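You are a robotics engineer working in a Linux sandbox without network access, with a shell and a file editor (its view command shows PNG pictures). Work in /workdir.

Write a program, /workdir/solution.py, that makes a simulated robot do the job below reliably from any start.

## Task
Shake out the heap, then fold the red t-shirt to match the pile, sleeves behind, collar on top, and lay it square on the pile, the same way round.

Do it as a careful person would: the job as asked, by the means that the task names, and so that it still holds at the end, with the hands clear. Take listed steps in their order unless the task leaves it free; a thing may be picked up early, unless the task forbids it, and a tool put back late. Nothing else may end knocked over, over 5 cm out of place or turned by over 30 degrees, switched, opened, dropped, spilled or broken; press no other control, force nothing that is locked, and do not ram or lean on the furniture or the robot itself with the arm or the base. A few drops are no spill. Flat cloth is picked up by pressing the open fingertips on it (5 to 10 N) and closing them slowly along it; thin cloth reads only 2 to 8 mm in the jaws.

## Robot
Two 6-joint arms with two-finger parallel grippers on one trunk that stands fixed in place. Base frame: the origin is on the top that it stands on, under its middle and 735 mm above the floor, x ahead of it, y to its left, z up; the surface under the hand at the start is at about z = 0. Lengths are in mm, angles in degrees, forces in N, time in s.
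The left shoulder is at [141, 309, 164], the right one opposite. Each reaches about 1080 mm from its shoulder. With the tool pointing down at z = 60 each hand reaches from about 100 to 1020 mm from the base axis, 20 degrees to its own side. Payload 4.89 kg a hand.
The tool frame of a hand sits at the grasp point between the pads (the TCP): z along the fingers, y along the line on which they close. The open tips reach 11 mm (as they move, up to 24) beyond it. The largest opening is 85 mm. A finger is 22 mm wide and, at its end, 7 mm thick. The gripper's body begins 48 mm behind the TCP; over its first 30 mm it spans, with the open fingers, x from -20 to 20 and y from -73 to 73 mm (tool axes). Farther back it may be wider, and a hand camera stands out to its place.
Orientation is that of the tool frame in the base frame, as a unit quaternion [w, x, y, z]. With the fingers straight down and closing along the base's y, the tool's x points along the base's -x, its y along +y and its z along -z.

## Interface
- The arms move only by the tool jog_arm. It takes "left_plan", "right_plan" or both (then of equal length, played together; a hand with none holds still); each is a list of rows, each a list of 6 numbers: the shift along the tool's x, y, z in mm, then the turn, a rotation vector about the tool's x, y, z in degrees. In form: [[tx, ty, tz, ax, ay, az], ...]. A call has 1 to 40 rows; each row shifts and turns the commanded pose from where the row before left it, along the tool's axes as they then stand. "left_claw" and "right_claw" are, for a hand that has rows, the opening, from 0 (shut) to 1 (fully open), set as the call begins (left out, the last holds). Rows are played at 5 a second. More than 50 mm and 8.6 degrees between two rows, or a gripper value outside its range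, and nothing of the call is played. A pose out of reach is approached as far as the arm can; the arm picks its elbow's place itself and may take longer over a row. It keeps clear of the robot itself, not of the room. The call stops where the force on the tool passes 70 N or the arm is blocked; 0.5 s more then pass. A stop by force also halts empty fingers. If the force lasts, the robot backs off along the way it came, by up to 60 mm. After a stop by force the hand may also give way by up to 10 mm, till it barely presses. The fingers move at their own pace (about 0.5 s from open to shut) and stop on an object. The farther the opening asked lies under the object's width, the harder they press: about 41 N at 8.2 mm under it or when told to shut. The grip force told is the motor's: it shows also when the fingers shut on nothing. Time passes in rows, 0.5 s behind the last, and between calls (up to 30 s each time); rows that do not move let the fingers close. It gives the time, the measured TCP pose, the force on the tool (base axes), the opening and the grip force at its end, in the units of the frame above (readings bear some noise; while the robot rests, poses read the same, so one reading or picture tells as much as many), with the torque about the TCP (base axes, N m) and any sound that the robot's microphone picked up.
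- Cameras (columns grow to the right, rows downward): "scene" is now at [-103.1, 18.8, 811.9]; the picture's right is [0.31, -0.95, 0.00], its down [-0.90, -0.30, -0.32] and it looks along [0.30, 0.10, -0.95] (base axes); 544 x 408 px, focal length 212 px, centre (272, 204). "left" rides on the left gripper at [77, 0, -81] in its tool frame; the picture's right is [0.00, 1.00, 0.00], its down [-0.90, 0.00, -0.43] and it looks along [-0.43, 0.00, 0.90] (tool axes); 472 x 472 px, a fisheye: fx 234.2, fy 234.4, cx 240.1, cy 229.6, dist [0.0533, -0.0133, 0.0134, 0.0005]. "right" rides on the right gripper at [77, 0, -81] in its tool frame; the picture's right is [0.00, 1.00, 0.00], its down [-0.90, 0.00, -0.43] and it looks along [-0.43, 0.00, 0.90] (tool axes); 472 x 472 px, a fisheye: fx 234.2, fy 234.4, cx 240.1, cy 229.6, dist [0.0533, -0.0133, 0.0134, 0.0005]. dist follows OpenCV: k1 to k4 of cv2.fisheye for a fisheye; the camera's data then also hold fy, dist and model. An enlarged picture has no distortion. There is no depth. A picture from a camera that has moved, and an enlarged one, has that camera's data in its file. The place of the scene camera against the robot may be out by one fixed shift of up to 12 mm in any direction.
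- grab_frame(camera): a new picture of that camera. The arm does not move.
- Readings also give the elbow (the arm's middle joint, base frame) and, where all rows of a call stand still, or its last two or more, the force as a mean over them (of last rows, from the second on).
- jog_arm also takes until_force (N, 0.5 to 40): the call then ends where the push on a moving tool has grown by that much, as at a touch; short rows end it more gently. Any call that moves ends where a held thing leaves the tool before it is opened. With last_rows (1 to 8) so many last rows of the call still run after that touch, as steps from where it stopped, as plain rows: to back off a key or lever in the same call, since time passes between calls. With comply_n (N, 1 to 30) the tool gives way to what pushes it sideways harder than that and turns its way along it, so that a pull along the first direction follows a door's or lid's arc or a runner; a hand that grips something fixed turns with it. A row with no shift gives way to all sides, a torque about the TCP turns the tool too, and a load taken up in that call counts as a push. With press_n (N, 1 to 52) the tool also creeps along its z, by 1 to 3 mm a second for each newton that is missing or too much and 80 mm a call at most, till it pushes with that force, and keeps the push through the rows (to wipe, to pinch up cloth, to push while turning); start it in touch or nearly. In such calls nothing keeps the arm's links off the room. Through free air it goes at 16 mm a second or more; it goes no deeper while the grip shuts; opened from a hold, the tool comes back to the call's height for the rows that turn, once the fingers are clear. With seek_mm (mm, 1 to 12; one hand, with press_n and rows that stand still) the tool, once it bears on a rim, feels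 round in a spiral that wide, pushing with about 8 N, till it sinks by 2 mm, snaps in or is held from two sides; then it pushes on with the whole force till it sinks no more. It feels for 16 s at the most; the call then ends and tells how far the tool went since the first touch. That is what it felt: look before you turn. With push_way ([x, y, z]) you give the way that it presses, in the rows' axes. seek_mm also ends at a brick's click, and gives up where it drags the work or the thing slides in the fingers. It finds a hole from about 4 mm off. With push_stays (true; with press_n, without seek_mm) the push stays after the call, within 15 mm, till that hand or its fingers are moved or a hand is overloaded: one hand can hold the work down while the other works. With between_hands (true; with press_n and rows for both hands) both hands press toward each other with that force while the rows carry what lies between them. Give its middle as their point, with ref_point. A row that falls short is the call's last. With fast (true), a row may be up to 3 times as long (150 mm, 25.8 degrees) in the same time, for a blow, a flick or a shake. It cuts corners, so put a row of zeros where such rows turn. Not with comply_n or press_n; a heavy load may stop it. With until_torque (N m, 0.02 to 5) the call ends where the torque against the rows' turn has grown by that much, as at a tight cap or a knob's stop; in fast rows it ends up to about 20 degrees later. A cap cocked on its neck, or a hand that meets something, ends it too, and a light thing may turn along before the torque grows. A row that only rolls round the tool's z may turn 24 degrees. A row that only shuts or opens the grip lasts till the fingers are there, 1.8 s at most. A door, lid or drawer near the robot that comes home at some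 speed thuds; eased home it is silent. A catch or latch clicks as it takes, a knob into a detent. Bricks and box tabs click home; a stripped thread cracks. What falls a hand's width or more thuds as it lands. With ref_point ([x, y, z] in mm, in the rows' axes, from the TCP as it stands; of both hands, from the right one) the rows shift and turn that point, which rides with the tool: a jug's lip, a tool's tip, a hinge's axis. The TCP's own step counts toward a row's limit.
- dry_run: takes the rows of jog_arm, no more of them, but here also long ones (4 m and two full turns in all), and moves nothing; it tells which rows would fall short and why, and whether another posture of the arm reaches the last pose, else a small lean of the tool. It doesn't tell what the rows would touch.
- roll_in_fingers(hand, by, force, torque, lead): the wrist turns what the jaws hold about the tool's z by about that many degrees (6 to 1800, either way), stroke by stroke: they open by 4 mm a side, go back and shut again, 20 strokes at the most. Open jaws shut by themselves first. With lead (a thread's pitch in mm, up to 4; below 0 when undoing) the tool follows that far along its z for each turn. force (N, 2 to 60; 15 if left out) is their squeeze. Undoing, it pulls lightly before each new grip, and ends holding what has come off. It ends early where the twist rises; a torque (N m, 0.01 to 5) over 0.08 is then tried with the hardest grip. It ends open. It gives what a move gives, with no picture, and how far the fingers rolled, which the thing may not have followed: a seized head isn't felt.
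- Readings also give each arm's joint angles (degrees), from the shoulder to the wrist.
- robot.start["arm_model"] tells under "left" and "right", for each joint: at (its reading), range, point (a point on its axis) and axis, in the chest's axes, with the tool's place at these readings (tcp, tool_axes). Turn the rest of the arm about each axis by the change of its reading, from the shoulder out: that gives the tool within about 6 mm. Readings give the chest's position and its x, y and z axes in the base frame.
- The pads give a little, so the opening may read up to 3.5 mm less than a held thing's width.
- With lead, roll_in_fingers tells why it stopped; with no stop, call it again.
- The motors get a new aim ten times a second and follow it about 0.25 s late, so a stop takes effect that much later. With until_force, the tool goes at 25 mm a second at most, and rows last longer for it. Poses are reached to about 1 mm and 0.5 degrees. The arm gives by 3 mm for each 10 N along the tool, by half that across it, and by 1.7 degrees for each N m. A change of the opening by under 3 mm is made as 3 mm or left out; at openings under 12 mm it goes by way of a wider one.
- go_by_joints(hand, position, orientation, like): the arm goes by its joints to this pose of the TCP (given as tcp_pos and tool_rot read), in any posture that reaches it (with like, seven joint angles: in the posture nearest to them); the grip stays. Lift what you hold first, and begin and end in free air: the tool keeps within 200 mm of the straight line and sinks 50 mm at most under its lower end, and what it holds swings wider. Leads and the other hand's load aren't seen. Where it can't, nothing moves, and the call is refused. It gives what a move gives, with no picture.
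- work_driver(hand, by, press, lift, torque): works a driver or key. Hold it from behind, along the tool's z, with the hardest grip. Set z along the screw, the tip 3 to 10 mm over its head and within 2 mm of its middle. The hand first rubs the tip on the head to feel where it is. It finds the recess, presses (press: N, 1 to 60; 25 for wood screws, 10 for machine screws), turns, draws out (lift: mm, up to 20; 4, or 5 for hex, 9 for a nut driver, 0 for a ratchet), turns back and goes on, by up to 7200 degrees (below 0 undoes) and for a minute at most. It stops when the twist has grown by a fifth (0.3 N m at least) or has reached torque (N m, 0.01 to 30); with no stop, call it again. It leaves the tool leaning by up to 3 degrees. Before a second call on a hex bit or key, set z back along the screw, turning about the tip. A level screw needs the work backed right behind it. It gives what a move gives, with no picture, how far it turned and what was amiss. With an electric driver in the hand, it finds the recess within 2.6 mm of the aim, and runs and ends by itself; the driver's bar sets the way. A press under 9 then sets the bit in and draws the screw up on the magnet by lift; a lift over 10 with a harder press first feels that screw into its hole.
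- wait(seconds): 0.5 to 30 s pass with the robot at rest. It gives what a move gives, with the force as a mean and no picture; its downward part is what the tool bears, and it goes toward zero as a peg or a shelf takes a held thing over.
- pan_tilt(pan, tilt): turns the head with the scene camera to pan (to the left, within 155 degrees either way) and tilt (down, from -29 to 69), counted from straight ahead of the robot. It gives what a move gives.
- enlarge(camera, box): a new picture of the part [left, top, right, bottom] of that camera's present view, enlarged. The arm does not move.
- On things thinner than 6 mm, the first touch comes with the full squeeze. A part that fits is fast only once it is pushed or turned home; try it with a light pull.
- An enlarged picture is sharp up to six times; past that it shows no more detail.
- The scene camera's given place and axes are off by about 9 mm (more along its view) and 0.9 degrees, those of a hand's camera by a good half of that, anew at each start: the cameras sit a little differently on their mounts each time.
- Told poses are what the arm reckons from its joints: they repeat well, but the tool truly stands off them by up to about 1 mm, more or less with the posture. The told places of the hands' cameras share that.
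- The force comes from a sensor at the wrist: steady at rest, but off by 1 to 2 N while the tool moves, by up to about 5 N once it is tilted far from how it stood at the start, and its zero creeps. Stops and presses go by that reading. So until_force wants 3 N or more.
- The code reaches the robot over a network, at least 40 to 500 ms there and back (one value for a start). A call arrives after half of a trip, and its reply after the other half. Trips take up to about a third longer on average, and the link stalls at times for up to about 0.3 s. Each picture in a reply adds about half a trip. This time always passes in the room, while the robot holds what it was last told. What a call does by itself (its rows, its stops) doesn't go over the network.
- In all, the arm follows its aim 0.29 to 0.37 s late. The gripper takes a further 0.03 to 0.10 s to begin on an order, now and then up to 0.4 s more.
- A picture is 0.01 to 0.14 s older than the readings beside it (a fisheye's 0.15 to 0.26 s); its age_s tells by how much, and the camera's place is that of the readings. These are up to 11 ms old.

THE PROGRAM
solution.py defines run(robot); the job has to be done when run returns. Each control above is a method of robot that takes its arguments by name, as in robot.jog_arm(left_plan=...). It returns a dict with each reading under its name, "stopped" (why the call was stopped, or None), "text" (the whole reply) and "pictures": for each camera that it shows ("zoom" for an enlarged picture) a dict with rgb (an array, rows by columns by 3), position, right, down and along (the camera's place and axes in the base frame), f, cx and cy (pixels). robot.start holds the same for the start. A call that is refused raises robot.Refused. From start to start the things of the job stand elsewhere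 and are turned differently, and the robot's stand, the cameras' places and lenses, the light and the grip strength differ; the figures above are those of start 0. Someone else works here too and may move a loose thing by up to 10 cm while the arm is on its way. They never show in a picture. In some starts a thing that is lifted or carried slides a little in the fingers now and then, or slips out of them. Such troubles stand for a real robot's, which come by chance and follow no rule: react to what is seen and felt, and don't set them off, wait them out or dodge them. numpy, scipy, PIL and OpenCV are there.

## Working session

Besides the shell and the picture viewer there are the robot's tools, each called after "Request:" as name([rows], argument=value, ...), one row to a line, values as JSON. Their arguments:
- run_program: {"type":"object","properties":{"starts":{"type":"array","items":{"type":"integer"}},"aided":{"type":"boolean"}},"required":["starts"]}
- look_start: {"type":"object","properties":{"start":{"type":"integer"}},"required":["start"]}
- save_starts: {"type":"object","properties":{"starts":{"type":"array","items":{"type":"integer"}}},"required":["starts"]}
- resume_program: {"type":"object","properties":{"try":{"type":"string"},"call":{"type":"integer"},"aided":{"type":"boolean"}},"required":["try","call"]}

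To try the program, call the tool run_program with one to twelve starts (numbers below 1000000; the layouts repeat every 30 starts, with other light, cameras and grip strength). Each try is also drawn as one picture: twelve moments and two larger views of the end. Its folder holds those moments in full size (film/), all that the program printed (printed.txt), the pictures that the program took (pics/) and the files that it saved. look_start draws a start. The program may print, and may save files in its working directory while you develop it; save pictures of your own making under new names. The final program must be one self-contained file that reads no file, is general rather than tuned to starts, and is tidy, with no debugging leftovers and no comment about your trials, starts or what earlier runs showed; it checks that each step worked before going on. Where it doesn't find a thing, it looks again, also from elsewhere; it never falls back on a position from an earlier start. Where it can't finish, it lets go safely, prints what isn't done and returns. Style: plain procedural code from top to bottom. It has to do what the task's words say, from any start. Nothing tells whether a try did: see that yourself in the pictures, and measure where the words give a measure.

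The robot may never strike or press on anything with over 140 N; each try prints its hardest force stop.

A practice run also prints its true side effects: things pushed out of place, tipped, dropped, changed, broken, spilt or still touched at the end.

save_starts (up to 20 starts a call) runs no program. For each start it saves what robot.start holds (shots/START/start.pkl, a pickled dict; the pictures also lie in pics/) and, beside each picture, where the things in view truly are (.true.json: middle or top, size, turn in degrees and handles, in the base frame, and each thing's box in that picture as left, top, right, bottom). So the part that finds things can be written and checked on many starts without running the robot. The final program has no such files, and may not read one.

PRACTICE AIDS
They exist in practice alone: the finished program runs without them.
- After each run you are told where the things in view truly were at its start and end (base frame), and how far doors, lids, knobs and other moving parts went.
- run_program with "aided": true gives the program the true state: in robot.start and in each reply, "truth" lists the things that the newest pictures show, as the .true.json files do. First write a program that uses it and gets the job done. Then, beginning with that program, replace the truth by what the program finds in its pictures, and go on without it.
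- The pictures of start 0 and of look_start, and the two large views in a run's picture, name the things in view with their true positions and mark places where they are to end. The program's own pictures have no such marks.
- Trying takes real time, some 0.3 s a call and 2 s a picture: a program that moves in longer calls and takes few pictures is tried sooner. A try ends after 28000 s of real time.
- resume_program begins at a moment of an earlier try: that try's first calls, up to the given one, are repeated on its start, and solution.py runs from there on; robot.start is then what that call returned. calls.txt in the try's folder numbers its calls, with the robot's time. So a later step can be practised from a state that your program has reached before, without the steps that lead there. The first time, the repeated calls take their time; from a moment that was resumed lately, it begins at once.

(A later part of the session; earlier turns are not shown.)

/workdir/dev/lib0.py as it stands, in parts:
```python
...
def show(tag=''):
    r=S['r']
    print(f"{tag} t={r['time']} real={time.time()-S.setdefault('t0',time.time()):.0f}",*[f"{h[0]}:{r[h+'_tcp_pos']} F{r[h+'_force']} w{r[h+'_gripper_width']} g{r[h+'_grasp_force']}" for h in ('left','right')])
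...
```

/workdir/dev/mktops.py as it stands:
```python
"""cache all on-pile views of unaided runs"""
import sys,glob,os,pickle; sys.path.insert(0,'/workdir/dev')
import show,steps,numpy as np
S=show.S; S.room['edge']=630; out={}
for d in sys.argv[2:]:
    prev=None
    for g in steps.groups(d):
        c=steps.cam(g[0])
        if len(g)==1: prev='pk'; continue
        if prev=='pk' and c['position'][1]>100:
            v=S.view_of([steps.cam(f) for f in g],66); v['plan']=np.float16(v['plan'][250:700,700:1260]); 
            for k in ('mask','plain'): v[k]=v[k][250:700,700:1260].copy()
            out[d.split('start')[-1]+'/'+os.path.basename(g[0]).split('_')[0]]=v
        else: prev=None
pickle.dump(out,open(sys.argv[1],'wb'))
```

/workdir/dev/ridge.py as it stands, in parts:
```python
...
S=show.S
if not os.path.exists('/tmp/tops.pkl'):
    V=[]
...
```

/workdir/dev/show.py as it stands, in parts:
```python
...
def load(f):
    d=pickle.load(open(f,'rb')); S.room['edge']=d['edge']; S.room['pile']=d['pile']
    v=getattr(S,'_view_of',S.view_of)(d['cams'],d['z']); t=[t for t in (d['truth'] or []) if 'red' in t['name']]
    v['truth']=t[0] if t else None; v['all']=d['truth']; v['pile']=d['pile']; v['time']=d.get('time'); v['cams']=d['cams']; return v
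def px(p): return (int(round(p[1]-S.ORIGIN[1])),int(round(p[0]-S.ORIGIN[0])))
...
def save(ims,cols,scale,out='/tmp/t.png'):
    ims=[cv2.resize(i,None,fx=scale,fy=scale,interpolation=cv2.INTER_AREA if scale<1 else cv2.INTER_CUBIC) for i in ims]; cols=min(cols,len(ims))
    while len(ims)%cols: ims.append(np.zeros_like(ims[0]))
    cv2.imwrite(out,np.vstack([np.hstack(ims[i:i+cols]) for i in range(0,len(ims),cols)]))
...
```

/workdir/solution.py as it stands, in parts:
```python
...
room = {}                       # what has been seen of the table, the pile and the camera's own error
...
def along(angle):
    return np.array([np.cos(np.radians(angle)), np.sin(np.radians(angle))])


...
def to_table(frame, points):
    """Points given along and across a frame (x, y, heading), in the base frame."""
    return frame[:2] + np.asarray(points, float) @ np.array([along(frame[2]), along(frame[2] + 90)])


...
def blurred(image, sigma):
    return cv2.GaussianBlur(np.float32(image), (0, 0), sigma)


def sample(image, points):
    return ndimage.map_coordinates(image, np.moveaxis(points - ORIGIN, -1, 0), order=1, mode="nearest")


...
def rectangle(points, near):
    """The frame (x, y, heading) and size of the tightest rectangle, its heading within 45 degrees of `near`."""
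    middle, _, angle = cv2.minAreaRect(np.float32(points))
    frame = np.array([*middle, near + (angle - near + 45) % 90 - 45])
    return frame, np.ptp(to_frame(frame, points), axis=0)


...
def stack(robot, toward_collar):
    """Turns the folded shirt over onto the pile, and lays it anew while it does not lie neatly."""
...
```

```bash
cd /workdir; python3 dev/mktops.py /tmp/tops32.pkl runs/032_start*; cat > /tmp/col2.py <<'E'
import sys,pickle; sys.path.insert(0,'/workdir/dev')
import show,numpy as np,cv2
S=show.S; S.room['edge']=630
from solution import *
def collar_place(view, frame):
    shade = np.log(view["plan"][..., 0] + 5)
    threads = blurred(np.clip(blurred(shade, 2) - blurred(shade, 0.5), 0, 0.1) * ndimage.binary_erosion(view["plain"], iterations=4), 3)
    band = along(np.arange(-75, 76, 3)).T * (A, B)
    places = np.array(list(product(range(-140, -80, 2), range(-60, 61, 2))))
    strength = np.percentile(sample(threads, to_table(frame, places[:, None] + band)), 30, axis=1)
    k=strength.argmax(); far=np.percentile(sample(threads, to_table(frame+(0,0,180), places[:, None] + band)), 30, axis=1).max()
    return places[k], strength[k], far, band
A,B=float(sys.argv[1]),float(sys.argv[2]); ims=[]
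for f in ('/tmp/tops.pkl','/tmp/tops32.pkl'):
  D=pickle.load(open(f,'rb'))
  for n in list(D):
    v=D.pop(n)
    for k in ('plan','mask','plain'):
        big=np.zeros((780,1300)+v[k].shape[2:],np.float32 if k=='plan' else bool); big[250:700,700:1260]=v[k]; v[k]=big
    fr,size=S.rectangle(v['outline'],5); p,s,far,band=collar_place(v,fr)
    print(n,p,'%.4f %.4f'%(s,far),end=' | ')
    im=np.ascontiguousarray(np.uint8(np.clip(v['plan'],0,255)))
    for q in to_table(fr,p+band)[::3]: cv2.circle(im,show.px(q),1,(0,255,255),-1)
    uv=np.stack(np.meshgrid(np.arange(0,-135,-1.),np.arange(120,-120,-1.),indexing='ij'),-1); P=S.to_table(fr,uv)
    im=np.ascontiguousarray(np.dstack([S.sample(im[...,c],P) for c in (2,1,0)])); cv2.putText(im,f'{n} {p[1]}',(3,14),0,0.55,(0,0,0),3); cv2.putText(im,f'{n} {p[1]}',(3,14),0,0.55,(0,255,255),1); ims.append(im)
show.save(ims,8,0.85)
E
python3 /tmp/col2.py 50 50
```

```text
66/184 [-100   -4] 0.0202 0.0062 | 67/179 [-116    4] 0.0223 0.0066 | 68/176 [-112   20] 0.0239 0.0059 | 69/213 [-104  -10] 0.0227 0.0070 | 70/161 [-96   2] 0.0228 0.0078 | 71/199 [-116    2] 0.0210 0.0063 | 72/318 [-118  -14] 0.0237 0.0060 | 73/138 [-96  -2] 0.0236 0.0065 | 74/183 [-130   -2] 0.0204 0.0065 | 75/161 [-104   10] 0.0213 0.0059 | 76/183 [-102   -8] 0.0241 0.0075 | 77/205 [-106    0] 0.0219 0.0071 | 78/180 [-102   -6] 0.0239 0.0071 | 79/701 [-98  12] 0.0219 0.0055 | 79/717 [-92  -4] 0.0230 0.0051 | 79/734 [-82  -4] 0.0229 0.0040 | 79/743 [-82  -6] 0.0220 0.0039 | 80/160 [-102    0] 0.0215 0.0068 | 81/176 [-96 -20] 0.0242 0.0070 | 81/195 [-90 -20] 0.0237 0.0060 | 81/213 [-82 -16] 0.0244 0.0058 | 81/223 [-82 -14] 0.0246 0.0054 | 81/327 [-98 -16] 0.0242 0.0071 | 81/344 [-96  -6] 0.0237 0.0062 | 81/361 [-88   0] 0.0246 0.0048 | 81/370 [-88  -2] 0.0244 0.0051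 | 81/583 [-102   -6] 0.0214 0.0074 | 82/178 [-102   12] 0.0227 0.0080 | 83/163 [-108   10] 0.0217 0.0071 | 83/181 [-98   4] 0.0225 0.0058 | 84/509 [-106  -10] 0.0222 0.0065 | 85/168 [-114   16] 0.0214 0.0080 | 85/178 [-114   16] 0.0215 0.0078 | 85/300 [-114   -4] 0.0228 0.0073 | 86/165 [-114    6] 0.0188 0.0058 | 86/183 [-110   16] 0.0183 0.0051 | 86/192 [-110   14] 0.0155 0.0048 | 86/484 [-106  -10] 0.0188 0.0052 | 86/501 [-100  -16] 0.0196 0.0051 | 86/518 [-92  -4] 0.0205 0.0049 | 86/527 [-90  -6] 0.0195 0.0043 | 86/678 [-116    4] 0.0193 0.0053 | 86/694 [-114    2] 0.0191 0.0056 | 87/160 [-108   16] 0.0210 0.0058 | 87/179 [-100   16] 0.0224 0.0056 | 88/181 [-104    2] 0.0244 0.0077 | 89/188 [-98  -2] 0.0222 0.0067 | 89/198 [-98  -2] 0.0216 0.0063 | 89/467 [-112   -2] 0.0225 0.0068 | 102/187 [-106   -6] 0.0216 0.0067 | 106/163 [-104   -6] 0.0218 0.0064 | 109/376 [-112  -20] 0.0238 0.0118 | 109/392 [-110  -32] 0.0241 0.0081 | 109/409 [-100  -36] 0.0246 0.0075 | 109/419 [-102  -38] 0.0221 0.0075 | 109/637 [-126   -6] 0.0258 0.0068 | 111/182 [-102  -10] 0.0214 0.0062 | 116/206 [-108  -12] 0.0232 0.0067 | 90/145 [-110   -2] 0.0249 0.0082 | 91/191 [-108   12] 0.0220 0.0070 | 92/168 [-104    2] 0.0223 0.0070 | 93/158 [-98  -2] 0.0236 0.0077 | 94/285 [-102    0] 0.0237 0.0064 | 95/163 [-102   -6] 0.0209 0.0067 | 97/199 [-110  -24] 0.0230 0.0088 | 
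```

View /tmp/t.png

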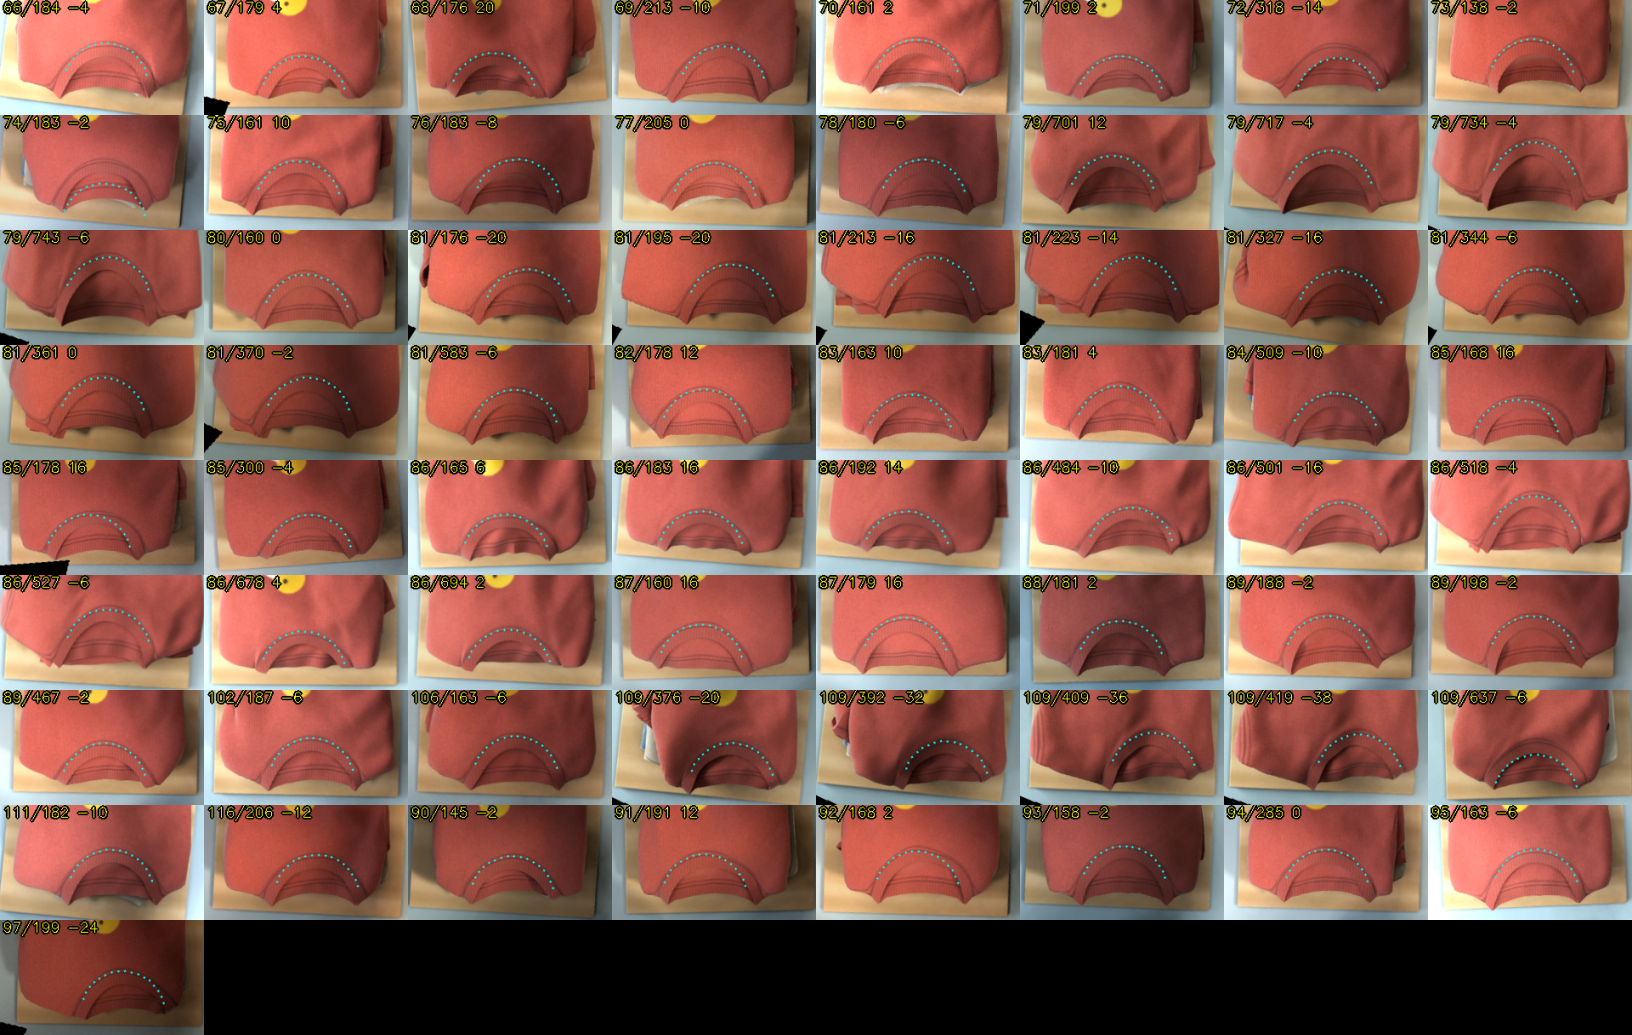

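```bash
cd /workdir; ls; ls src dev; cat build.sh; wc -l solution.py src/*
```

```text
build.sh
dev
pics
runs
shots
solution.py
src
start0
dev:
allv.py
cache.py
dbg.py
e1.py
e10.py
e2.py
e3.py
e4.py
e5.py
e6.py
e7.py
e8.py
e9.py
ev.py
ev2.py
ex.py
fake.py
folds.py
geo.py
kin.py
lay.py
lib0.py
lib1.py
lib2.py
mktops.py
mont.py
motion.py
reg.py
ridge.py
rounds.py
show.py
steps.py
strip.py
stripm.py
strips.py
sub.py
thflat.py
thhem.py
tmpvis.py
tmpvis2.py
tops.py
why.py

src:
a_arms.py
b_see.py
c_shape.py
d_open.py
e_fold.py
z_53.py
z_70.py
z_dbg.py
z_dry.py
z_exp.py
z_lay.py
z_probe.py
z_truthhem.py
#!/bin/bash
cd /workdir; cat src/a_arms.py src/b_see.py src/c_shape.py src/d_open.py src/e_fold.py "$@" > solution.py; python3 -c "import solution" && wc -l solution.py
  1084 solution.py
   335 src/a_arms.py
   239 src/b_see.py
   120 src/c_shape.py
   217 src/d_open.py
   173 src/e_fold.py
     1 src/z_53.py
     2 src/z_70.py
    63 src/z_dbg.py
    33 src/z_dry.py
    66 src/z_exp.py
    31 src/z_lay.py
    29 src/z_probe.py
     8 src/z_truthhem.py
  2401 total
```

```bash
cd /workdir; sed -n 1,420p solution.py
```

```text
"""Shakes out the red t-shirt, folds it like the shirts on the pile and lays it on top of them."""
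from contextlib import suppress
from itertools import combinations, islice, permutations, product

import cv2
import numpy as np
from scipy import ndimage
from scipy.optimize import least_squares
from scipy.spatial.distance import cdist
from scipy.spatial.transform import Rotation

HANDS = ("left", "right")
SIDE = {"left": 1, "right": -1}
ARM_BASE = {"left": np.array([60.0, 420.0]), "right": np.array([60.0, -420.0])}
TIP = 23.0                      # from the TCP to the ends of the nearly shut fingers
WRIST = 242.0                   # from the TCP back to the wrist
PRESS = 8.0                     # N, of the fingertips on the cloth
UP = np.array([0.0, 0.0, 1.0])

BOARD_TOP, PILE_TOP = 10.0, 52.0
BOARD_SIZE = (280.0, 250.0)
PILE_LENGTH, PILE_WIDTH = 229.0, 189.0
SHIRT_LENGTH = 428.0
GAIN_IN_TURNING = 15.0          # the folded shirt grows this much longer as it is turned over by its fold
HEM_DRIFT = 5.0                 # and its hem slides this far toward the side that was folded last
ROUNDS, ATTEMPTS = 16, 6

now = {}                        # the robot's latest readings
room = {}                       # what has been seen of the table, the pile and the camera's own error


class Trouble(Exception):
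    """A step did not work out."""


# ---------------------------------------------------------------- small geometry

def unit(v):
    return np.asarray(v, float) / (np.linalg.norm(v) + 1e-9)


def distance(a, b):
    return np.linalg.norm(np.subtract(a, b))


def heading(v):
    return np.degrees(np.arctan2(v[1], v[0]))


def along(angle):
    return np.array([np.cos(np.radians(angle)), np.sin(np.radians(angle))])


def wrap(angle):
    return (angle + 180) % 360 - 180


def at(xy, z):
    return np.array([xy[0], xy[1], z], float)


def to_table(frame, points):
    """Points given along and across a frame (x, y, heading), in the base frame."""
    return frame[:2] + np.asarray(points, float) @ np.array([along(frame[2]), along(frame[2] + 90)])


def to_frame(frame, points):
    return (np.asarray(points, float) - frame[:2]) @ np.array([along(frame[2]), along(frame[2] + 90)]).T


# ---------------------------------------------------------------- arms
# A pose is the place of a hand's fingertips and the rotation of its tool.

def note(reply):
    now.update(reply)
    return reply


def pose(hand):
    w, x, y, z = now[hand + "_tool_rot"]
    rot = Rotation.from_quat([x, y, z, w])
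    return now[hand + "_tcp_pos"] + TIP * rot.apply(UP), rot


def shifted(hand_pose, by):
    return hand_pose[0] + by, hand_pose[1]


def down(yaw, pitch=0.0):
    """Fingers down, closing across `yaw`, their tips swung toward `yaw` by `pitch`."""
    return Rotation.from_euler("ZY", [yaw, 180 - pitch], degrees=True)


def yaw_of(rot):
    return heading(rot.apply([0, 1, 0])) - 90


def leaning(rot, toward, angle):
    """The rotation with the wrist leant over the fingertips toward a level direction."""
    return Rotation.from_rotvec(np.cross(UP, at(unit(toward), 0)) * np.radians(angle)) * rot


def bearing(hand, p):
    """The heading of the arm whose wrist is over p."""
    reach = p[:2] - ARM_BASE[hand]
    return heading(reach) + SIDE[hand] * np.degrees(np.arcsin(134 / max(np.linalg.norm(reach), 134)))


def joints(hand, p, rot):
    """Where the shoulder, the elbow and the three wrist joints stand in a pose."""
    shoulder, fingers = at(ARM_BASE[hand], 164), rot.apply(UP)
    third = p - (WRIST + TIP) * fingers
    ahead = at(along(bearing(hand, third)), 0)
    second = third - 100 * unit(np.cross(fingers, np.cross(UP, ahead)))
    first = second + SIDE[hand] * 134 * np.cross(UP, ahead)
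    span = distance(first, shoulder)
    rise = np.arctan2((first - shoulder)[2], (first - shoulder) @ ahead)
    rise += np.arccos(np.clip((425 ** 2 + span ** 2 - 392 ** 2) / (850 * span), -1, 1))
    return shoulder, shoulder + 425 * (np.cos(rise) * ahead + np.sin(rise) * UP), first, second, third


def roll_of(hand, p, rot):
    """The last joint's angle."""
    *_, second, third = joints(hand, p, rot)
    return heading(rot.inv().apply(second - third))


def gap_to_pile(points):
    """How far the points are from the pile, if that has been found."""
    if "pile" not in room:
        return np.full(len(points), np.inf)
    places = np.c_[np.abs(to_frame(room["pile"], points[:, :2])), points[:, 2]]
    return np.linalg.norm(np.maximum(places - (PILE_LENGTH / 2, PILE_WIDTH / 2, PILE_TOP), 0), axis=1)


def comfortable(hand, p, rot):
    """Whether the arm takes this pose well within its limits, with its elbow over the table and clear of the pile."""
    shoulder, elbow, first, _, third = joints(hand, p, rot)
    knuckles_and_camera = p + rot.apply([(0, 30, -58), (0, -30, -58), (77, 0, -104)])
    return (distance(third[:2], shoulder[:2]) > 175 and 170 < distance(first, shoulder) < 785 and first[2] > 100
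            and elbow[0] > (-70 if hand == "left" else -220) and abs(roll_of(hand, p, rot)) < 162
            and np.all(gap_to_pile(np.vstack([knuckles_and_camera, first])) > (30, 30, 45, 105)))


def balls(hand, p, rot):
    """The arm as balls (x, y, z, radius): upper arm, forearm, wrist, gripper and camera."""
    shoulder, elbow, first, second, third = joints(hand, p, rot)
    chain = [elbow, first, second, third, p - 100 * rot.apply(UP)]
    upper = np.linspace(shoulder, elbow, 8) + second - first
    lower = np.vstack([np.linspace(a, b, 7) for a, b in zip(chain, chain[1:])])
    return np.vstack([np.insert(upper, 3, 75, 1), np.insert(lower, 3, 50, 1), [*(p + rot.apply([77, 0, -104])), 20]])


def clearance(poses):
    """The gap between the two arms; a hand without a pose stands where it is."""
    left, right = (balls(h, *poses.get(h, pose(h))) for h in HANDS)
    return (cdist(left[:, :3], right[:, :3]) - left[:, 3:] - right[:, 3]).min()


def within_reach(hand, p, rot):
    """The pose, leant to or from the arm's base as little as reach allows."""
    for lean in sorted(range(-70, 71, 5), key=abs):
        leant = leaning(rot, p[:2] - ARM_BASE[hand], lean)
        if comfortable(hand, p, leant):
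            return p, leant
    raise Trouble(f"the {hand} hand cannot reach {np.round(p)}")


def apart(poses):
    """The poses within reach, the wrists leant away from each other as little as keeps the arms clear."""
    middle = np.mean([p for p, _ in poses.values()], 0)
    for leans in sorted(product(range(0, 41, 10), repeat=len(poses)), key=np.linalg.norm):
        leant = {h: within_reach(h, p, leaning(rot, (p - middle)[:2], lean)) for (h, (p, rot)), lean in zip(poses.items(), leans)}
        if clearance(leant) > 30:
            return leant
    raise Trouble("the arms would be in each other's way")


def hover(hand, p, yaw):
    return within_reach(hand, np.asarray(p, float), down(yaw))


def leg(hand, a, b):
    """The way from pose a to pose b as a function of 0..1, and its turn in degrees; the wrist avoids its stop."""
    first, last = a[1].apply(UP), b[1].apply(UP)
    swing = unit(np.cross(first, last)) * np.arccos(np.clip(first @ last, -1, 1))
    short = ((Rotation.from_rotvec(swing) * a[1]).inv() * b[1]).as_rotvec()[2]

    def way(spin, t):
        return a[0] + (b[0] - a[0]) * t, Rotation.from_rotvec(swing * t) * a[1] * Rotation.from_rotvec(UP * spin * t)

    middle = (roll_of(hand, *a) + roll_of(hand, *b)) / 2
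    spin = min(short, short - np.copysign(2 * np.pi, short), key=lambda s: abs(roll_of(hand, *way(s, 0.5)) - middle))
    return lambda t: way(spin, t), np.degrees(np.hypot(np.linalg.norm(swing), spin))


def route(stations, step=45, turn=8.2, ease=1):
    """Row-sized poses through the stations (each a pose by hand), the hands in step with each other.

    A running mean over `ease` rows rounds the path; over one swing of the hanging shirt (5 rows) it keeps it still.
    """
    paths = {h: [pose(h)] for h in stations[0]}
    for station in stations:
        legs = {h: leg(h, paths[h][-1], station[h]) for h in paths}
        count = max(max(distance(station[h][0], paths[h][-1][0]) / step, legs[h][1] / turn) for h in paths)
        count = max(1, int(np.ceil(count)))
        for h in paths:
            paths[h] += [legs[h][0](k / count) for k in range(1, count + 1)]
    for h, path in paths.items():
        path = path[:1] * (ease - 1) + path[1:] + path[-1:] * (ease - 1)
        windows = [path[i:i + ease] for i in range(len(path) - ease + 1)]
        paths[h] = [(np.mean([p for p, _ in w], 0), Rotation.concatenate([r for _, r in w]).mean()) for w in windows]
    return paths


def as_rows(hand, path):
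    tools = [(p - TIP * rot.apply(UP), rot) for p, rot in [pose(hand)] + path]
    return [np.r_[r0.inv().apply(p1 - p0), (r0.inv() * r1).as_rotvec(degrees=True)].tolist()
            for (p0, r0), (p1, r1) in zip(tools, tools[1:])]


def play(robot, paths, opening=None, fast=False):
    """Plays the poses row by row; `opening` (mm) is set as they begin."""
    rows = {h: as_rows(h, path) for h, path in paths.items()}
    for first in range(0, max(map(len, rows.values())), 40):
        call = {h + "_plan": r[first:first + 40] for h, r in rows.items()}
        if opening is not None:
            call.update({h + "_claw": opening / 85 for h in rows})
        reply = note(robot.jog_arm(fast=fast, **call))
        if reply["stopped"]:
            raise Trouble(reply["stopped"])


def move(robot, stations, opening=None, step=45, ease=1):
    play(robot, route(stations, step, ease=ease), opening)
    if any(distance(pose(h)[0], p) > 20 for h, (p, _) in stations[-1].items()):
        raise Trouble("a hand fell short of its aim")


def in_reach(robot, stations):
    """Whether the arms can pass through these stations without meeting each other or the trunk."""
    paths = route(stations, step=70, turn=20)
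    if min(clearance(dict(zip(paths, poses))) for poses in zip(*paths.values())) < 10:
        return False
    paths = route(stations, step=200, turn=45)
    try:
        return "fall short" not in robot.dry_run(**{h + "_plan": as_rows(h, p) for h, p in paths.items()})["text"]
    except robot.Refused:
        return False


def holds(hand):
    return 1.2 < now[hand + "_gripper_width"] < 22


def check_hold(hands):
    if not all(map(holds, hands)):
        raise Trouble("the cloth is not in the fingers")


def pinch_poses(hand, p, inward, other):
    """The poses that set both fingertips down round p, each with a cost, the best first.

    The best close along `inward`, stand upright and keep the camera away from `other`, where the other hand works.
    """
    options = []
    for turn in range(0, 360, 15):
        yaw = heading(inward) + turn
        cost = 0.8 * abs(turn % 180 - 90) + 0.02 * abs(wrap(yaw - heading(p[:2] - ARM_BASE[hand])))
        cost += 60 * max(0, -along(yaw) @ unit((other - p)[:2])) * (distance(other, p) < 250)
        options += [(cost + abs(pitch), yaw, pitch) for pitch in range(-40, 41, 5)]
    for cost, yaw, pitch in sorted(options):
        grip = p + UP * 11 * abs(np.sin(np.radians(pitch))), down(yaw, pitch)
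        if comfortable(hand, *grip) and comfortable(hand, *shifted(grip, 90 * UP)):
            yield cost, grip


def approach(grips):
    return [apart({h: (p + 190 * UP, down(yaw_of(rot))) for h, (p, rot) in grips.items()}),
            {h: shifted(grip, 90 * UP) for h, grip in grips.items()},
            {h: (p - 14 * rot.apply(UP), rot) for h, (p, rot) in grips.items()}]


def plan_grips(robot, choices, sequel):
    """Pinch poses for the first choice that the arms can take; it gives each hand a point and the way into the cloth."""
    for choice in choices:
        others = [p for p, _ in reversed(choice.values())]
        poses = [islice(pinch_poses(h, *spot, other), 60) for (h, spot), other in zip(choice.items(), others)]
        options = sorted(product(*poses), key=lambda option: sum(cost for cost, _ in option))
        options = ({h: grip for h, (_, grip) in zip(choice, option)} for option in options[:1500])
        for grips in islice((grips for grips in options if clearance(grips) > 25), 0, 60, 4):
            with suppress(Trouble):
                if in_reach(robot, approach(grips) + [grips] + sequel(grips)):
                    return grips
    raise Trouble("the cloth is out of reach there")


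def press(robot, hands, rows, opening):
    call = {h + "_plan": [[0] * 6] * rows for h in hands} | {h + "_claw": opening / 85 for h in hands}
    if note(robot.jog_arm(press_n=PRESS, **call))["stopped"]:
        raise Trouble(now["stopped"])


def pinch(robot, choices, opening, sequel=lambda grips: []):
    """Presses the open fingertips on the cloth and shuts them along it; further in if they come up empty.

    The grips are chosen so that the stations that `sequel` makes of them are in reach too.
    """
    for further in (0, 9):
        spots = [{h: (p + at(further * way, 0), way) for h, (p, way) in choice.items()} for choice in choices]
        grips = plan_grips(robot, spots, sequel)
        move(robot, approach(grips), opening)
        for rows in (7, 5, 5, 5):
            press(robot, grips, rows, opening)
            if all(now[h + "_force"][2] > 3 for h in grips):
                break
        press(robot, grips, 3, 0)
        if all(map(holds, grips)):
            return grips
        let_go(robot, grips, opening=opening)
    raise Trouble("the fingers get no hold on the cloth")


def let_go(robot, hands, onward=(0, 0), opening=34):
    """Opens the fingers and draws them up, and a little onward so that the cloth falls that way."""
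    steps = ((0, 0), (8, 5), (20, 17), (28, 50), (28, 90))
    stations = [{h: shifted(pose(h), at(on * unit(onward), up)) for h in hands} for on, up in steps]
    with suppress(Trouble):
        stations[-2:] = [apart(station) for station in stations[-2:]]
    play(robot, route(stations), opening)


def shake(robot, hands, stroke, times):
    play(robot, {h: [shifted(pose(h), k * np.array(stroke)) for k in [1, 0] * times + [0]] for h in hands}, fast=True)
    check_hold(hands)


# ---------------------------------------------------------------- seeing
# A plan is a picture of the table from straight above, one pixel a millimetre.

ORIGIN = np.array([-80, -740])
GRID = np.moveaxis(np.mgrid[-80:700, -740:560], 0, -1).astype(np.float32)
WORK = np.array([400.0, -190.0])        # the middle of the free part of the table
LOOKOUTS = (WORK, np.array([150.0, 100.0]), np.array([400.0, 240.0]), np.array([400.0, -480.0]))


def project(camera, points):
    axes = np.array([camera["right"], camera["down"], camera["along"]], np.float32)
    seen = (points - np.float32(camera["position"])) @ axes.T
    flat = seen[..., :2] / np.maximum(seen[..., 2:], 1e-3)
    if camera.get("model") == "fisheye":
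        radius = np.linalg.norm(flat, axis=-1, keepdims=True) + 1e-9
        angle = np.arctan(radius)
        flat *= angle * np.polyval([*camera["dist"][::-1], 1], angle ** 2) / radius
    return np.float32(flat * [camera["f"], camera.get("fy", camera["f"])] + [camera["cx"], camera["cy"]])


def plan_of(pictures, z):
    """Blends the pictures, their exposures matched, into a plan of the level z."""
    points = np.dstack([GRID, np.full(GRID.shape[:2], z, np.float32)])
    total, weights = np.zeros(points.shape, np.float32), np.full((*points.shape[:2], 1), 1e-6, np.float32)
    for camera in pictures:
        pixels = project(camera, points) - 0.5
        margin = np.minimum(pixels, np.float32(camera["rgb"].shape[1::-1]) - 1 - pixels)
        weight = np.clip(np.minimum(margin[..., :1], margin[..., 1:]), 0, 30)
        colours = np.float32(cv2.remap(np.ascontiguousarray(camera["rgb"]), pixels, None, cv2.INTER_LINEAR))
        shared = (np.minimum(weight, weights) > 3)[..., 0]
        if shared.any():
            colours *= np.median((total[shared] / weights[shared] + 1) / (colours[shared] + 1), axis=0)
        total += weight * colours
        weights += weight
    return total / weights


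def blurred(image, sigma):
    return cv2.GaussianBlur(np.float32(image), (0, 0), sigma)


def sample(image, points):
    return ndimage.map_coordinates(image, np.moveaxis(points - ORIGIN, -1, 0), order=1, mode="nearest")


def region(x_from, x_to, y_from, y_to):
    return (GRID[..., 0] > x_from) & (GRID[..., 0] < x_to) & (GRID[..., 1] > y_from) & (GRID[..., 1] < y_to)


def largest(mask, clean=3):
    """The largest patch of the mask, with specks dropped and holes filled."""
    kernel = cv2.getStructuringElement(cv2.MORPH_ELLIPSE, (clean, clean))
    mask = cv2.morphologyEx(cv2.morphologyEx(np.uint8(mask), cv2.MORPH_OPEN, kernel), cv2.MORPH_CLOSE, kernel)
    patch = np.zeros_like(mask)
    contours = cv2.findContours(mask, cv2.RETR_EXTERNAL, cv2.CHAIN_APPROX_NONE)[0]
    if contours:
        cv2.fillPoly(patch, [max(contours, key=cv2.contourArea)], 1)
    return patch > 0


def shirt_masks(plan):
    """The shirt, the yellow print on its front, and its plain cloth."""
    r, g, b = cv2.split(blurred(plan, 1.0))
    red = (r > 1.4 * g + 3) & (np.abs(g - b) < 0.3 * (r - b))
    yellow = (g - b > 0.66 * (r - b)) & (r - b > 0.42 * r + 10)
    both = cv2.morphologyEx(np.uint8(red | yellow), cv2.MORPH_CLOSE, np.ones((5, 5), np.uint8)) > 0
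    shirt = largest(both & region(-80, room["edge"] + 60, -725, 480))
    return shirt, yellow & shirt, red & shirt


def warmth(plan):
    """How much warmer each colour is than that of the table."""
    r, _, b = cv2.split(blurred(plan, 1.5))
    value = np.log((r + 2) / (b + 2))
    return value - np.median(value[region(60, 580, -500, 440) & (b > 20) & (value < 0.3)])


def rectangle(points, near):
    """The frame (x, y, heading) and size of the tightest rectangle, its heading within 45 degrees of `near`."""
    middle, _, angle = cv2.minAreaRect(np.float32(points))
    frame = np.array([*middle, near + (angle - near + 45) % 90 - 45])
    return frame, np.ptp(to_frame(frame, points), axis=0)
```

```bash
cd /workdir; sed -n 420,760p solution.py
```

```text
def picture_of(reply):
    """The right hand's picture in a reply, its place corrected by what is known of the camera's error."""
    picture, = note(reply)["pictures"].values()
    return dict(picture, position=picture["position"] - pose("right")[1].apply(room.get("camera error", np.zeros(3))))


def picture_from_above(robot, xy, yaw=0):
    """Brings the right hand's camera over a point, with the left hand out of its way."""
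    aside = (540, 260, 350) if xy[1] < -60 else (500, 580, 330)
    move(robot, [{"left": hover("left", aside, -10), "right": hover("right", at(xy + 77 * along(yaw), 375), yaw)}], 40)
    return picture_of(robot.grab_frame(camera="right"))


def close_ups(robot, camera, points, tiles):
    """Enlarged pictures, tiles by tiles of them, that together show the points."""
    pixels = project(camera, points)
    size = min(np.ptp(pixels, axis=0).max() + 24, 440)
    corner, half = (pixels.min(0) + pixels.max(0) - size) / 2, size / tiles / 2 + 8
    middles = [np.clip(corner + np.add(tile, 0.5) * size / tiles, half, 471 - half) for tile in np.ndindex(tiles, tiles)]
    return [picture_of(robot.enlarge(camera="right", box=[int(v) for v in (*(m - half), *(m + half))])) for m in middles]


def find_table_edge(robot):
    """The x at which the table's colour ends."""
    warm = warmth(plan_of([picture_from_above(robot, WORK)], 0))[:, 240:740]
    beyond = (((np.abs(warm) < 0.15) | (warm > 0.9)).mean(1) < 0.3) & (GRID[:, 0, 0] > 500)
    if not beyond.any():
        raise Trouble("the table's far edge is not in sight")
    room["edge"] = float(GRID[beyond.argmax(), 0, 0])


def woodiness(picture):
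    """The warmth of what is brown on the pile's side of the table."""
    plan = plan_of([picture], BOARD_TOP)
    r, g, b = cv2.split(blurred(plan, 1.5))
    return warmth(plan) * (np.abs(g - b - 0.52 * (r - b)) < 0.17 * (r - b)) * region(100, room["edge"] + 15, -150, 500)


def board_in(picture):
    """The wooden board under the pile, as a mask with its middle filled; None unless all of it is seen."""
    warm = woodiness(picture)
    for limit in (0.44, 0.52, 0.36, 0.6):
        wood = largest(warm > limit, 5)
        if wood.any():
            board = cv2.fillConvexPoly(np.zeros(wood.shape, np.uint8), cv2.convexHull(cv2.findNonZero(np.uint8(wood))), 1) > 0
            size = rectangle(GRID[board], 0)[1]
            if np.all(np.abs(size - BOARD_SIZE) < 22) and board.sum() > 0.93 * size.prod():
                return board
    return None


def find_board(robot, first):
    for over in (first, LOOKOUTS[2], LOOKOUTS[2] - (50, 130), LOOKOUTS[2] + (20, 40)):
        picture = picture_from_above(robot, over)
        board = board_in(picture)
        if board is not None:
            return picture, board
    raise Trouble("the pile is not to be found")


def board_edges(picture, board):
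    """The board's middle and length, from where its colour falls off most steeply."""
    r, _, b = cv2.split(blurred(plan_of([picture], BOARD_TOP), 1.0))
    frame, size = rectangle(GRID[board], 0)
    ends = []
    for k in range(4):
        out = size[k % 2] / 2 + np.arange(-9, 9, 0.25)
        band = np.stack(np.meshgrid(out, np.arange(-105, 105, 3), indexing="ij"), -1)
        fall = -np.gradient(sample((r - b) / (r + b + 1), to_table(frame + (0, 0, 90 * k), band)).mean(1))
        ends.append(np.average(out, weights=np.clip(fall - fall.max() / 2, 1e-9, None)))
    return to_table(frame, np.subtract(ends[:2], ends[2:]) / 2), ends[0] + ends[2]


def find_camera_error(robot):
    """Looks at the board twice from one place, the hand turned half round in between.

    The camera's error to the side turns with the hand; its error in height shows in the board's length.
    """
    middle = GRID[find_board(robot, LOOKOUTS[2] - (0, 150))[1]].mean(0)
    room["pile"] = at(middle, 0)
    for aside in (150, 100, 60):
        sights = []
        for yaw in (0, 180):
            picture = picture_from_above(robot, middle - (0, aside), yaw)
            board = board_in(picture)
            if board is not None:
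                sights.append((*board_edges(picture, board), pose("right")[1].as_matrix()))
        if len(sights) == 2:
            middles, lengths, turns = map(np.array, zip(*sights))
            too_high = (lengths.mean() / BOARD_SIZE[0] - 1) * (picture["position"][2] - BOARD_TOP)
            error = np.linalg.solve([*(turns[0] - turns[1])[:2], turns.mean(0)[2]], at(middles[0] - middles[1], too_high))
            if np.linalg.norm(error) < 30:
                room["camera error"] = error
                return


def pile_in(picture, board):
    """The frame and size of the pile's top shirt, which is paler than the wood round it."""
    warm = warmth(plan_of([picture], PILE_TOP - 8))
    levels = np.uint8(np.clip(warm[board], 0, 1) * 255)
    limit = cv2.threshold(levels[levels > 20], 0, 255, cv2.THRESH_OTSU)[0] / 255
    top = largest((warm < limit) & (warm > limit - 0.5) & ndimage.binary_erosion(board, iterations=14), 9)
    return rectangle(GRID[top], 0) if top.any() else (np.zeros(3), np.zeros(2))


def find_pile(robot):
    """Measures where the pile stands, from straight above it."""
    over = room["pile"][:2]
    for other in ((0, 0), (20, -20), (-20, 20), (0, -30)):
        picture, board = find_board(robot, over)
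        frame, size = pile_in(picture, board)
        over = GRID[board].mean(0) + other
        if distance(over, picture["position"][:2]) < 90 and np.all(np.abs(size - (PILE_LENGTH, PILE_WIDTH)) < 18):
            room.update(pile=frame, board=board)
            return
    raise Trouble("the pile's top shirt is not to be made out")


def pile_has_moved(robot):
    """Whether wood shows on the table well outside of where the board was."""
    wood = woodiness(picture_from_above(robot, room["pile"][:2])) > 0.5
    wood = ndimage.binary_opening(wood & region(100, room["edge"] - 5, -150, 460), iterations=3)
    return np.sum(wood & ~ndimage.binary_dilation(room["board"], iterations=11)) > 900


def support(xy):
    """The height of what the cloth lies on at a point, taken generously."""
    if np.all(np.abs(to_frame(room["pile"], xy)) < (PILE_LENGTH / 2 + 25, PILE_WIDTH / 2 + 25)):
        return PILE_TOP + 3
    return BOARD_TOP if np.linalg.norm(GRID[room["board"]] - xy, axis=1).min() < 28 else 0.0


def view_of(pictures, z):
    plan = plan_of(pictures, z)
    mask, emblem, plain = shirt_masks(plan)
    if not mask.any():
        raise Trouble("the shirt has gone from the picture")
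    contour = cv2.findContours(np.uint8(mask), cv2.RETR_EXTERNAL, cv2.CHAIN_APPROX_NONE)[0][0]
    outline = contour[:, 0, ::-1] + np.float32(ORIGIN)
    return {"plan": plan, "mask": mask, "plain": plain, "outline": outline, "front": emblem.sum() > 500}


def look(robot, first=WORK, z=4, tiles=2):
    """A sharp plan of the shirt, wherever it lies, with its mask and outline."""
    for over in (first, *LOOKOUTS):
        picture = picture_from_above(robot, over)
        points = GRID[shirt_masks(plan_of([picture], z))[0]]
        if len(points) > 18000 and distance(points.mean(0), over) > 190:
            picture = picture_from_above(robot, np.clip(points.mean(0), (120, -480), (450, 300)))
            points = GRID[shirt_masks(plan_of([picture], z))[0]]
        if len(points) > 18000:
            return view_of(close_ups(robot, picture, np.insert(points[::20], 2, z, axis=1), tiles), z)
    raise Trouble("the shirt is not to be found")


# ---------------------------------------------------------------- the shirt's shape
# The shirt's frame stands in the middle of its hem and heads toward its collar.

HALF_BODY = ([(0, 0), (0, 153), (215, 153)], [(380, 137), (418, 60), (428, 50), (416, 35), (411, 0)])


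def spaced(corners, gap=12):
    corners = np.array(corners, float)
    lengths = np.r_[0, np.cumsum(np.linalg.norm(np.diff(corners, axis=0), axis=1))]
    marks = np.arange(gap / 2, lengths[-1], gap)
    return np.c_[np.interp(marks, lengths, corners[:, 0]), np.interp(marks, lengths, corners[:, 1])]


BODY = np.vstack([spaced(part) * (1, side) for part in HALF_BODY for side in (1, -1)])


def inward_at(view, points, scale):
    soft = blurred(view["mask"], scale)
    slopes = np.stack([sample(slope, points) for slope in np.gradient(soft)], -1)
    return slopes / (np.linalg.norm(slopes, axis=-1, keepdims=True) + 1e-9), sample(soft, points)


def tips_of(view):
    """The outline's corners, each with the way into the cloth and its bluntness (0.25 for a right angle)."""
    outline = view["outline"]
    inward, close = inward_at(view, outline, 13)
    wide = inward_at(view, outline, 30)[1]
    found = np.flatnonzero((close == ndimage.minimum_filter1d(close, 41, mode="wrap")) & (close < 0.45))
    return [{"index": i, "at": outline[i], "inward": inward[i], "blunt": (close[i] + wide[i]) / 2} for i in found]


def edge_at(view, frame, side, u, band=8):
    """How far the cloth reaches to one side of the frame, about u along it."""
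    outline = to_frame(frame, view["outline"])
    return np.max(side * outline[np.abs(outline[:, 0] - u) < band, 1], initial=0)


def stitches(view):
    """How strongly a dark thread shows beside each point of the outline, from 4 mm inside it on."""
    rays = view["outline"][:, None] + inward_at(view, view["outline"], 7)[0][:, None] * np.arange(2, 25)[:, None]
    shade = sample(blurred(np.log(view["plan"][..., 0] + 5), 0.5), rays)
    shade = ndimage.uniform_filter1d(shade, 9, axis=0, mode="wrap")
    return np.minimum(shade[:, :-4], shade[:, 4:]) - shade[:, 2:-2]


def stretches(view, shortest, longest):
    """The outline's fairly straight stretches from corner to corner: the corners, the points' indices and places."""
    outline = view["outline"]
    for a, b in permutations(tips_of(view), 2):
        arc = (a["index"] + np.arange((b["index"] - a["index"]) % len(outline))) % len(outline)
        places = to_frame(np.r_[a["at"], heading(b["at"] - a["at"])], outline[arc])
        if shortest < distance(a["at"], b["at"]) < longest and np.abs(places[:, 1]).max() < 45 and len(arc) < 1.2 * longest:
            yield a, b, arc, places


def find_hem(view, near=()):
    """The hem's two corners if they lie open: a single line of stitches joins them, where a seam has two.

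    Corners at the two points `near`, where the hem was laid, count as well.
    """
    dips = stitches(view)
    apart = np.abs(np.arange(dips.shape[1]) - dips.argmax(1)[:, None])
    single = np.max(dips * (apart > 2) * (apart < 7), axis=1) < 0.3 * dips.max(1)
    single &= (dips.max(1) > 0.015) & (dips.argmax(1) > 1)
    single = ndimage.uniform_filter1d(np.float32(single), 25, mode="wrap") > 0.5
    hems = []
    for a, b, arc, places in stretches(view, 215, 335):
        runs, count = ndimage.label(single[arc])
        length = max((np.ptp(places[runs == k + 1, 0]) for k in range(count)), default=0)
        laid = len(near) == 2 and all(min(distance(tip["at"], p) for p in near) < 50 for tip in (a, b))
        if (length > 122 or laid) and view["mask"].sum() > 72000:
            hems.append((length + 100 * laid - 400 * (a["blunt"] + b["blunt"]), a, b))
    return max(hems, key=lambda hem: hem[0])[1:] if hems else None


def frame_on(view, corners):
    """The shirt's frame, from the corners of its hem."""
    a, b = (corner["at"] for corner in corners)
    across = along(heading(a - b) + 90)
    return np.r_[(a + b) / 2, heading(across * np.sign((GRID[view["mask"]].mean(0) - a) @ across))]


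def find_collar(view, near):
    """The middle between the collar's two tips, if the back of its band shows at the outline about there."""
    band = stitches(view)[:, 5:15].max(1) > 0.012
    for a, b, arc, places in stretches(view, 82, 125):
        middle = (a["at"] + b["at"]) / 2
        if distance(middle, near) < 28 and band[arc].mean() > 0.75 and 6 < np.abs(places[:, 1]).max() < 32:
            return middle
    return None


def creasing(view, zone):
    """How sharply light and shade change on the plain cloth within a mask."""
    plain = ndimage.binary_erosion(view["plain"], iterations=4)
    shade = np.log(view["plan"][..., 0] + 5) * plain
    fine, coarse = (blurred(shade, sigma) / (blurred(plain, sigma) + 1e-6) for sigma in (2, 6))
    return np.percentile(np.abs(coarse - fine)[zone & plain], 98) if np.any(zone & plain) else np.inf


def lying_flat(view, leeway):
    """The shirt's frame if it lies smooth on its front with its collar out and away from the robot."""
    gap = ndimage.distance_transform_edt(view["mask"]) - ndimage.distance_transform_edt(~view["mask"])

    def misses(fit):
        return np.r_[sample(gap, to_table(fit, BODY * fit[3:])), 400 * (fit[3:] - 1)]

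    guess = np.r_[GRID[view["mask"]].mean(0) - (215, 0), 0, 1, 1]
    fit = least_squares(misses, guess, loss="soft_l1", f_scale=3, x_scale=[1, 1, 0.3, 0.005, 0.005]).x
    miss = np.abs(misses(fit)[:-2])
    full_size = fit[3] > 0.955 - 0.02 * leeway and fit[4] > 1.012 - 0.035 * leeway
    if view["front"] or not full_size or abs(fit[2]) > 12 or np.mean(miss < 10) < 0.88 or miss.max() > 30:
        return None
    upper_back = np.all(np.abs(to_frame(fit, GRID) - (290, 0)) < 90, axis=-1)
    collar = find_collar(view, to_table(fit, (SHIRT_LENGTH * fit[3], 0)))
    if creasing(view, upper_back) > 0.035 * (1 + leeway) or (collar is None and leeway < 1):
        return None
    return fit[:3] if collar is None else np.r_[fit[:2], heading(collar - fit[:2])]


# ---------------------------------------------------------------- shaking out
# A line is where the two hands hold the cloth: x, y, z, the heading from the right to the left one, and their distance.

def line_now():
    left, right = pose("left")[0], pose("right")[0]
    return np.array([*(left + right) / 2, 90 + wrap(heading(left - right) - 90), distance(left, right)])


def twists_of(grips):
    """Each hand's yaw against the line between the two."""
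    return {h: bearing(h, p) + wrap(yaw_of(rot) - bearing(h, p)) - line_now()[3] for h, (p, rot) in grips.items()}


def on_line(line, twists, lean=0):
    """The hands' poses at the line's ends; they turn with it as far as their wrists allow."""
    poses = {}
    for h in HANDS:
        p = line[:3] + at(SIDE[h] * line[4] / 2 * along(line[3]), 0)
        yaw = np.clip(line[3] + twists[h], bearing(h, p) - 150, bearing(h, p) + 150)
        poses[h] = p, leaning(down(yaw), along(line[3] - 90), lean)
    return poses


def through(lines, twists):
    """Stations along the lines, close enough that the hands keep their distance as they go round."""
    stations, last = [], line_now()
    for line in np.array(lines, float):
        count = int(abs(line[3] - last[3]) // 35) + 1
        stations += [apart(on_line(last + (line - last) * k / count, twists)) for k in range(1, count + 1)]
        last = line
    return stations


def carry(robot, lines, twists, ease=5):
    move(robot, through(lines, twists), opening=0, ease=ease)
    check_hold(HANDS)


def lifted(by):
    return line_now() + (0, 0, by, 0, 0)


def stretch(robot, step):
    """Draws the hands apart till the cloth between them is just taut."""
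    way = at(along(line_now()[3]), 0)
    slack = np.subtract(now["right_force"], now["left_force"]) @ way
    for _ in range(20):
        pull = np.subtract(now["right_force"], now["left_force"]) @ way - slack
        if pull > 1.3 or line_now()[4] > 520:
            break
        play(robot, {h: [shifted(pose(h), SIDE[h] * way * (step if pull < 0.7 else 6))] for h in HANDS})
        check_hold(HANDS)
    return line_now()[4]


def clear_of_pile(half_width, from_x=0):
    """The y at which something of this half width lies beside the pile's board, or beside its part beyond an x."""
    board = GRID[room["board"]]
    return min(-115, board[board[:, 0] > from_x, 1].min(initial=500) - 25 - half_width)


def beside_pile():
    """The y at which the spread shirt lies, its body and its sleeves clear of the pile."""
    return min(clear_of_pile(165), clear_of_pile(205, from_x=400))
```

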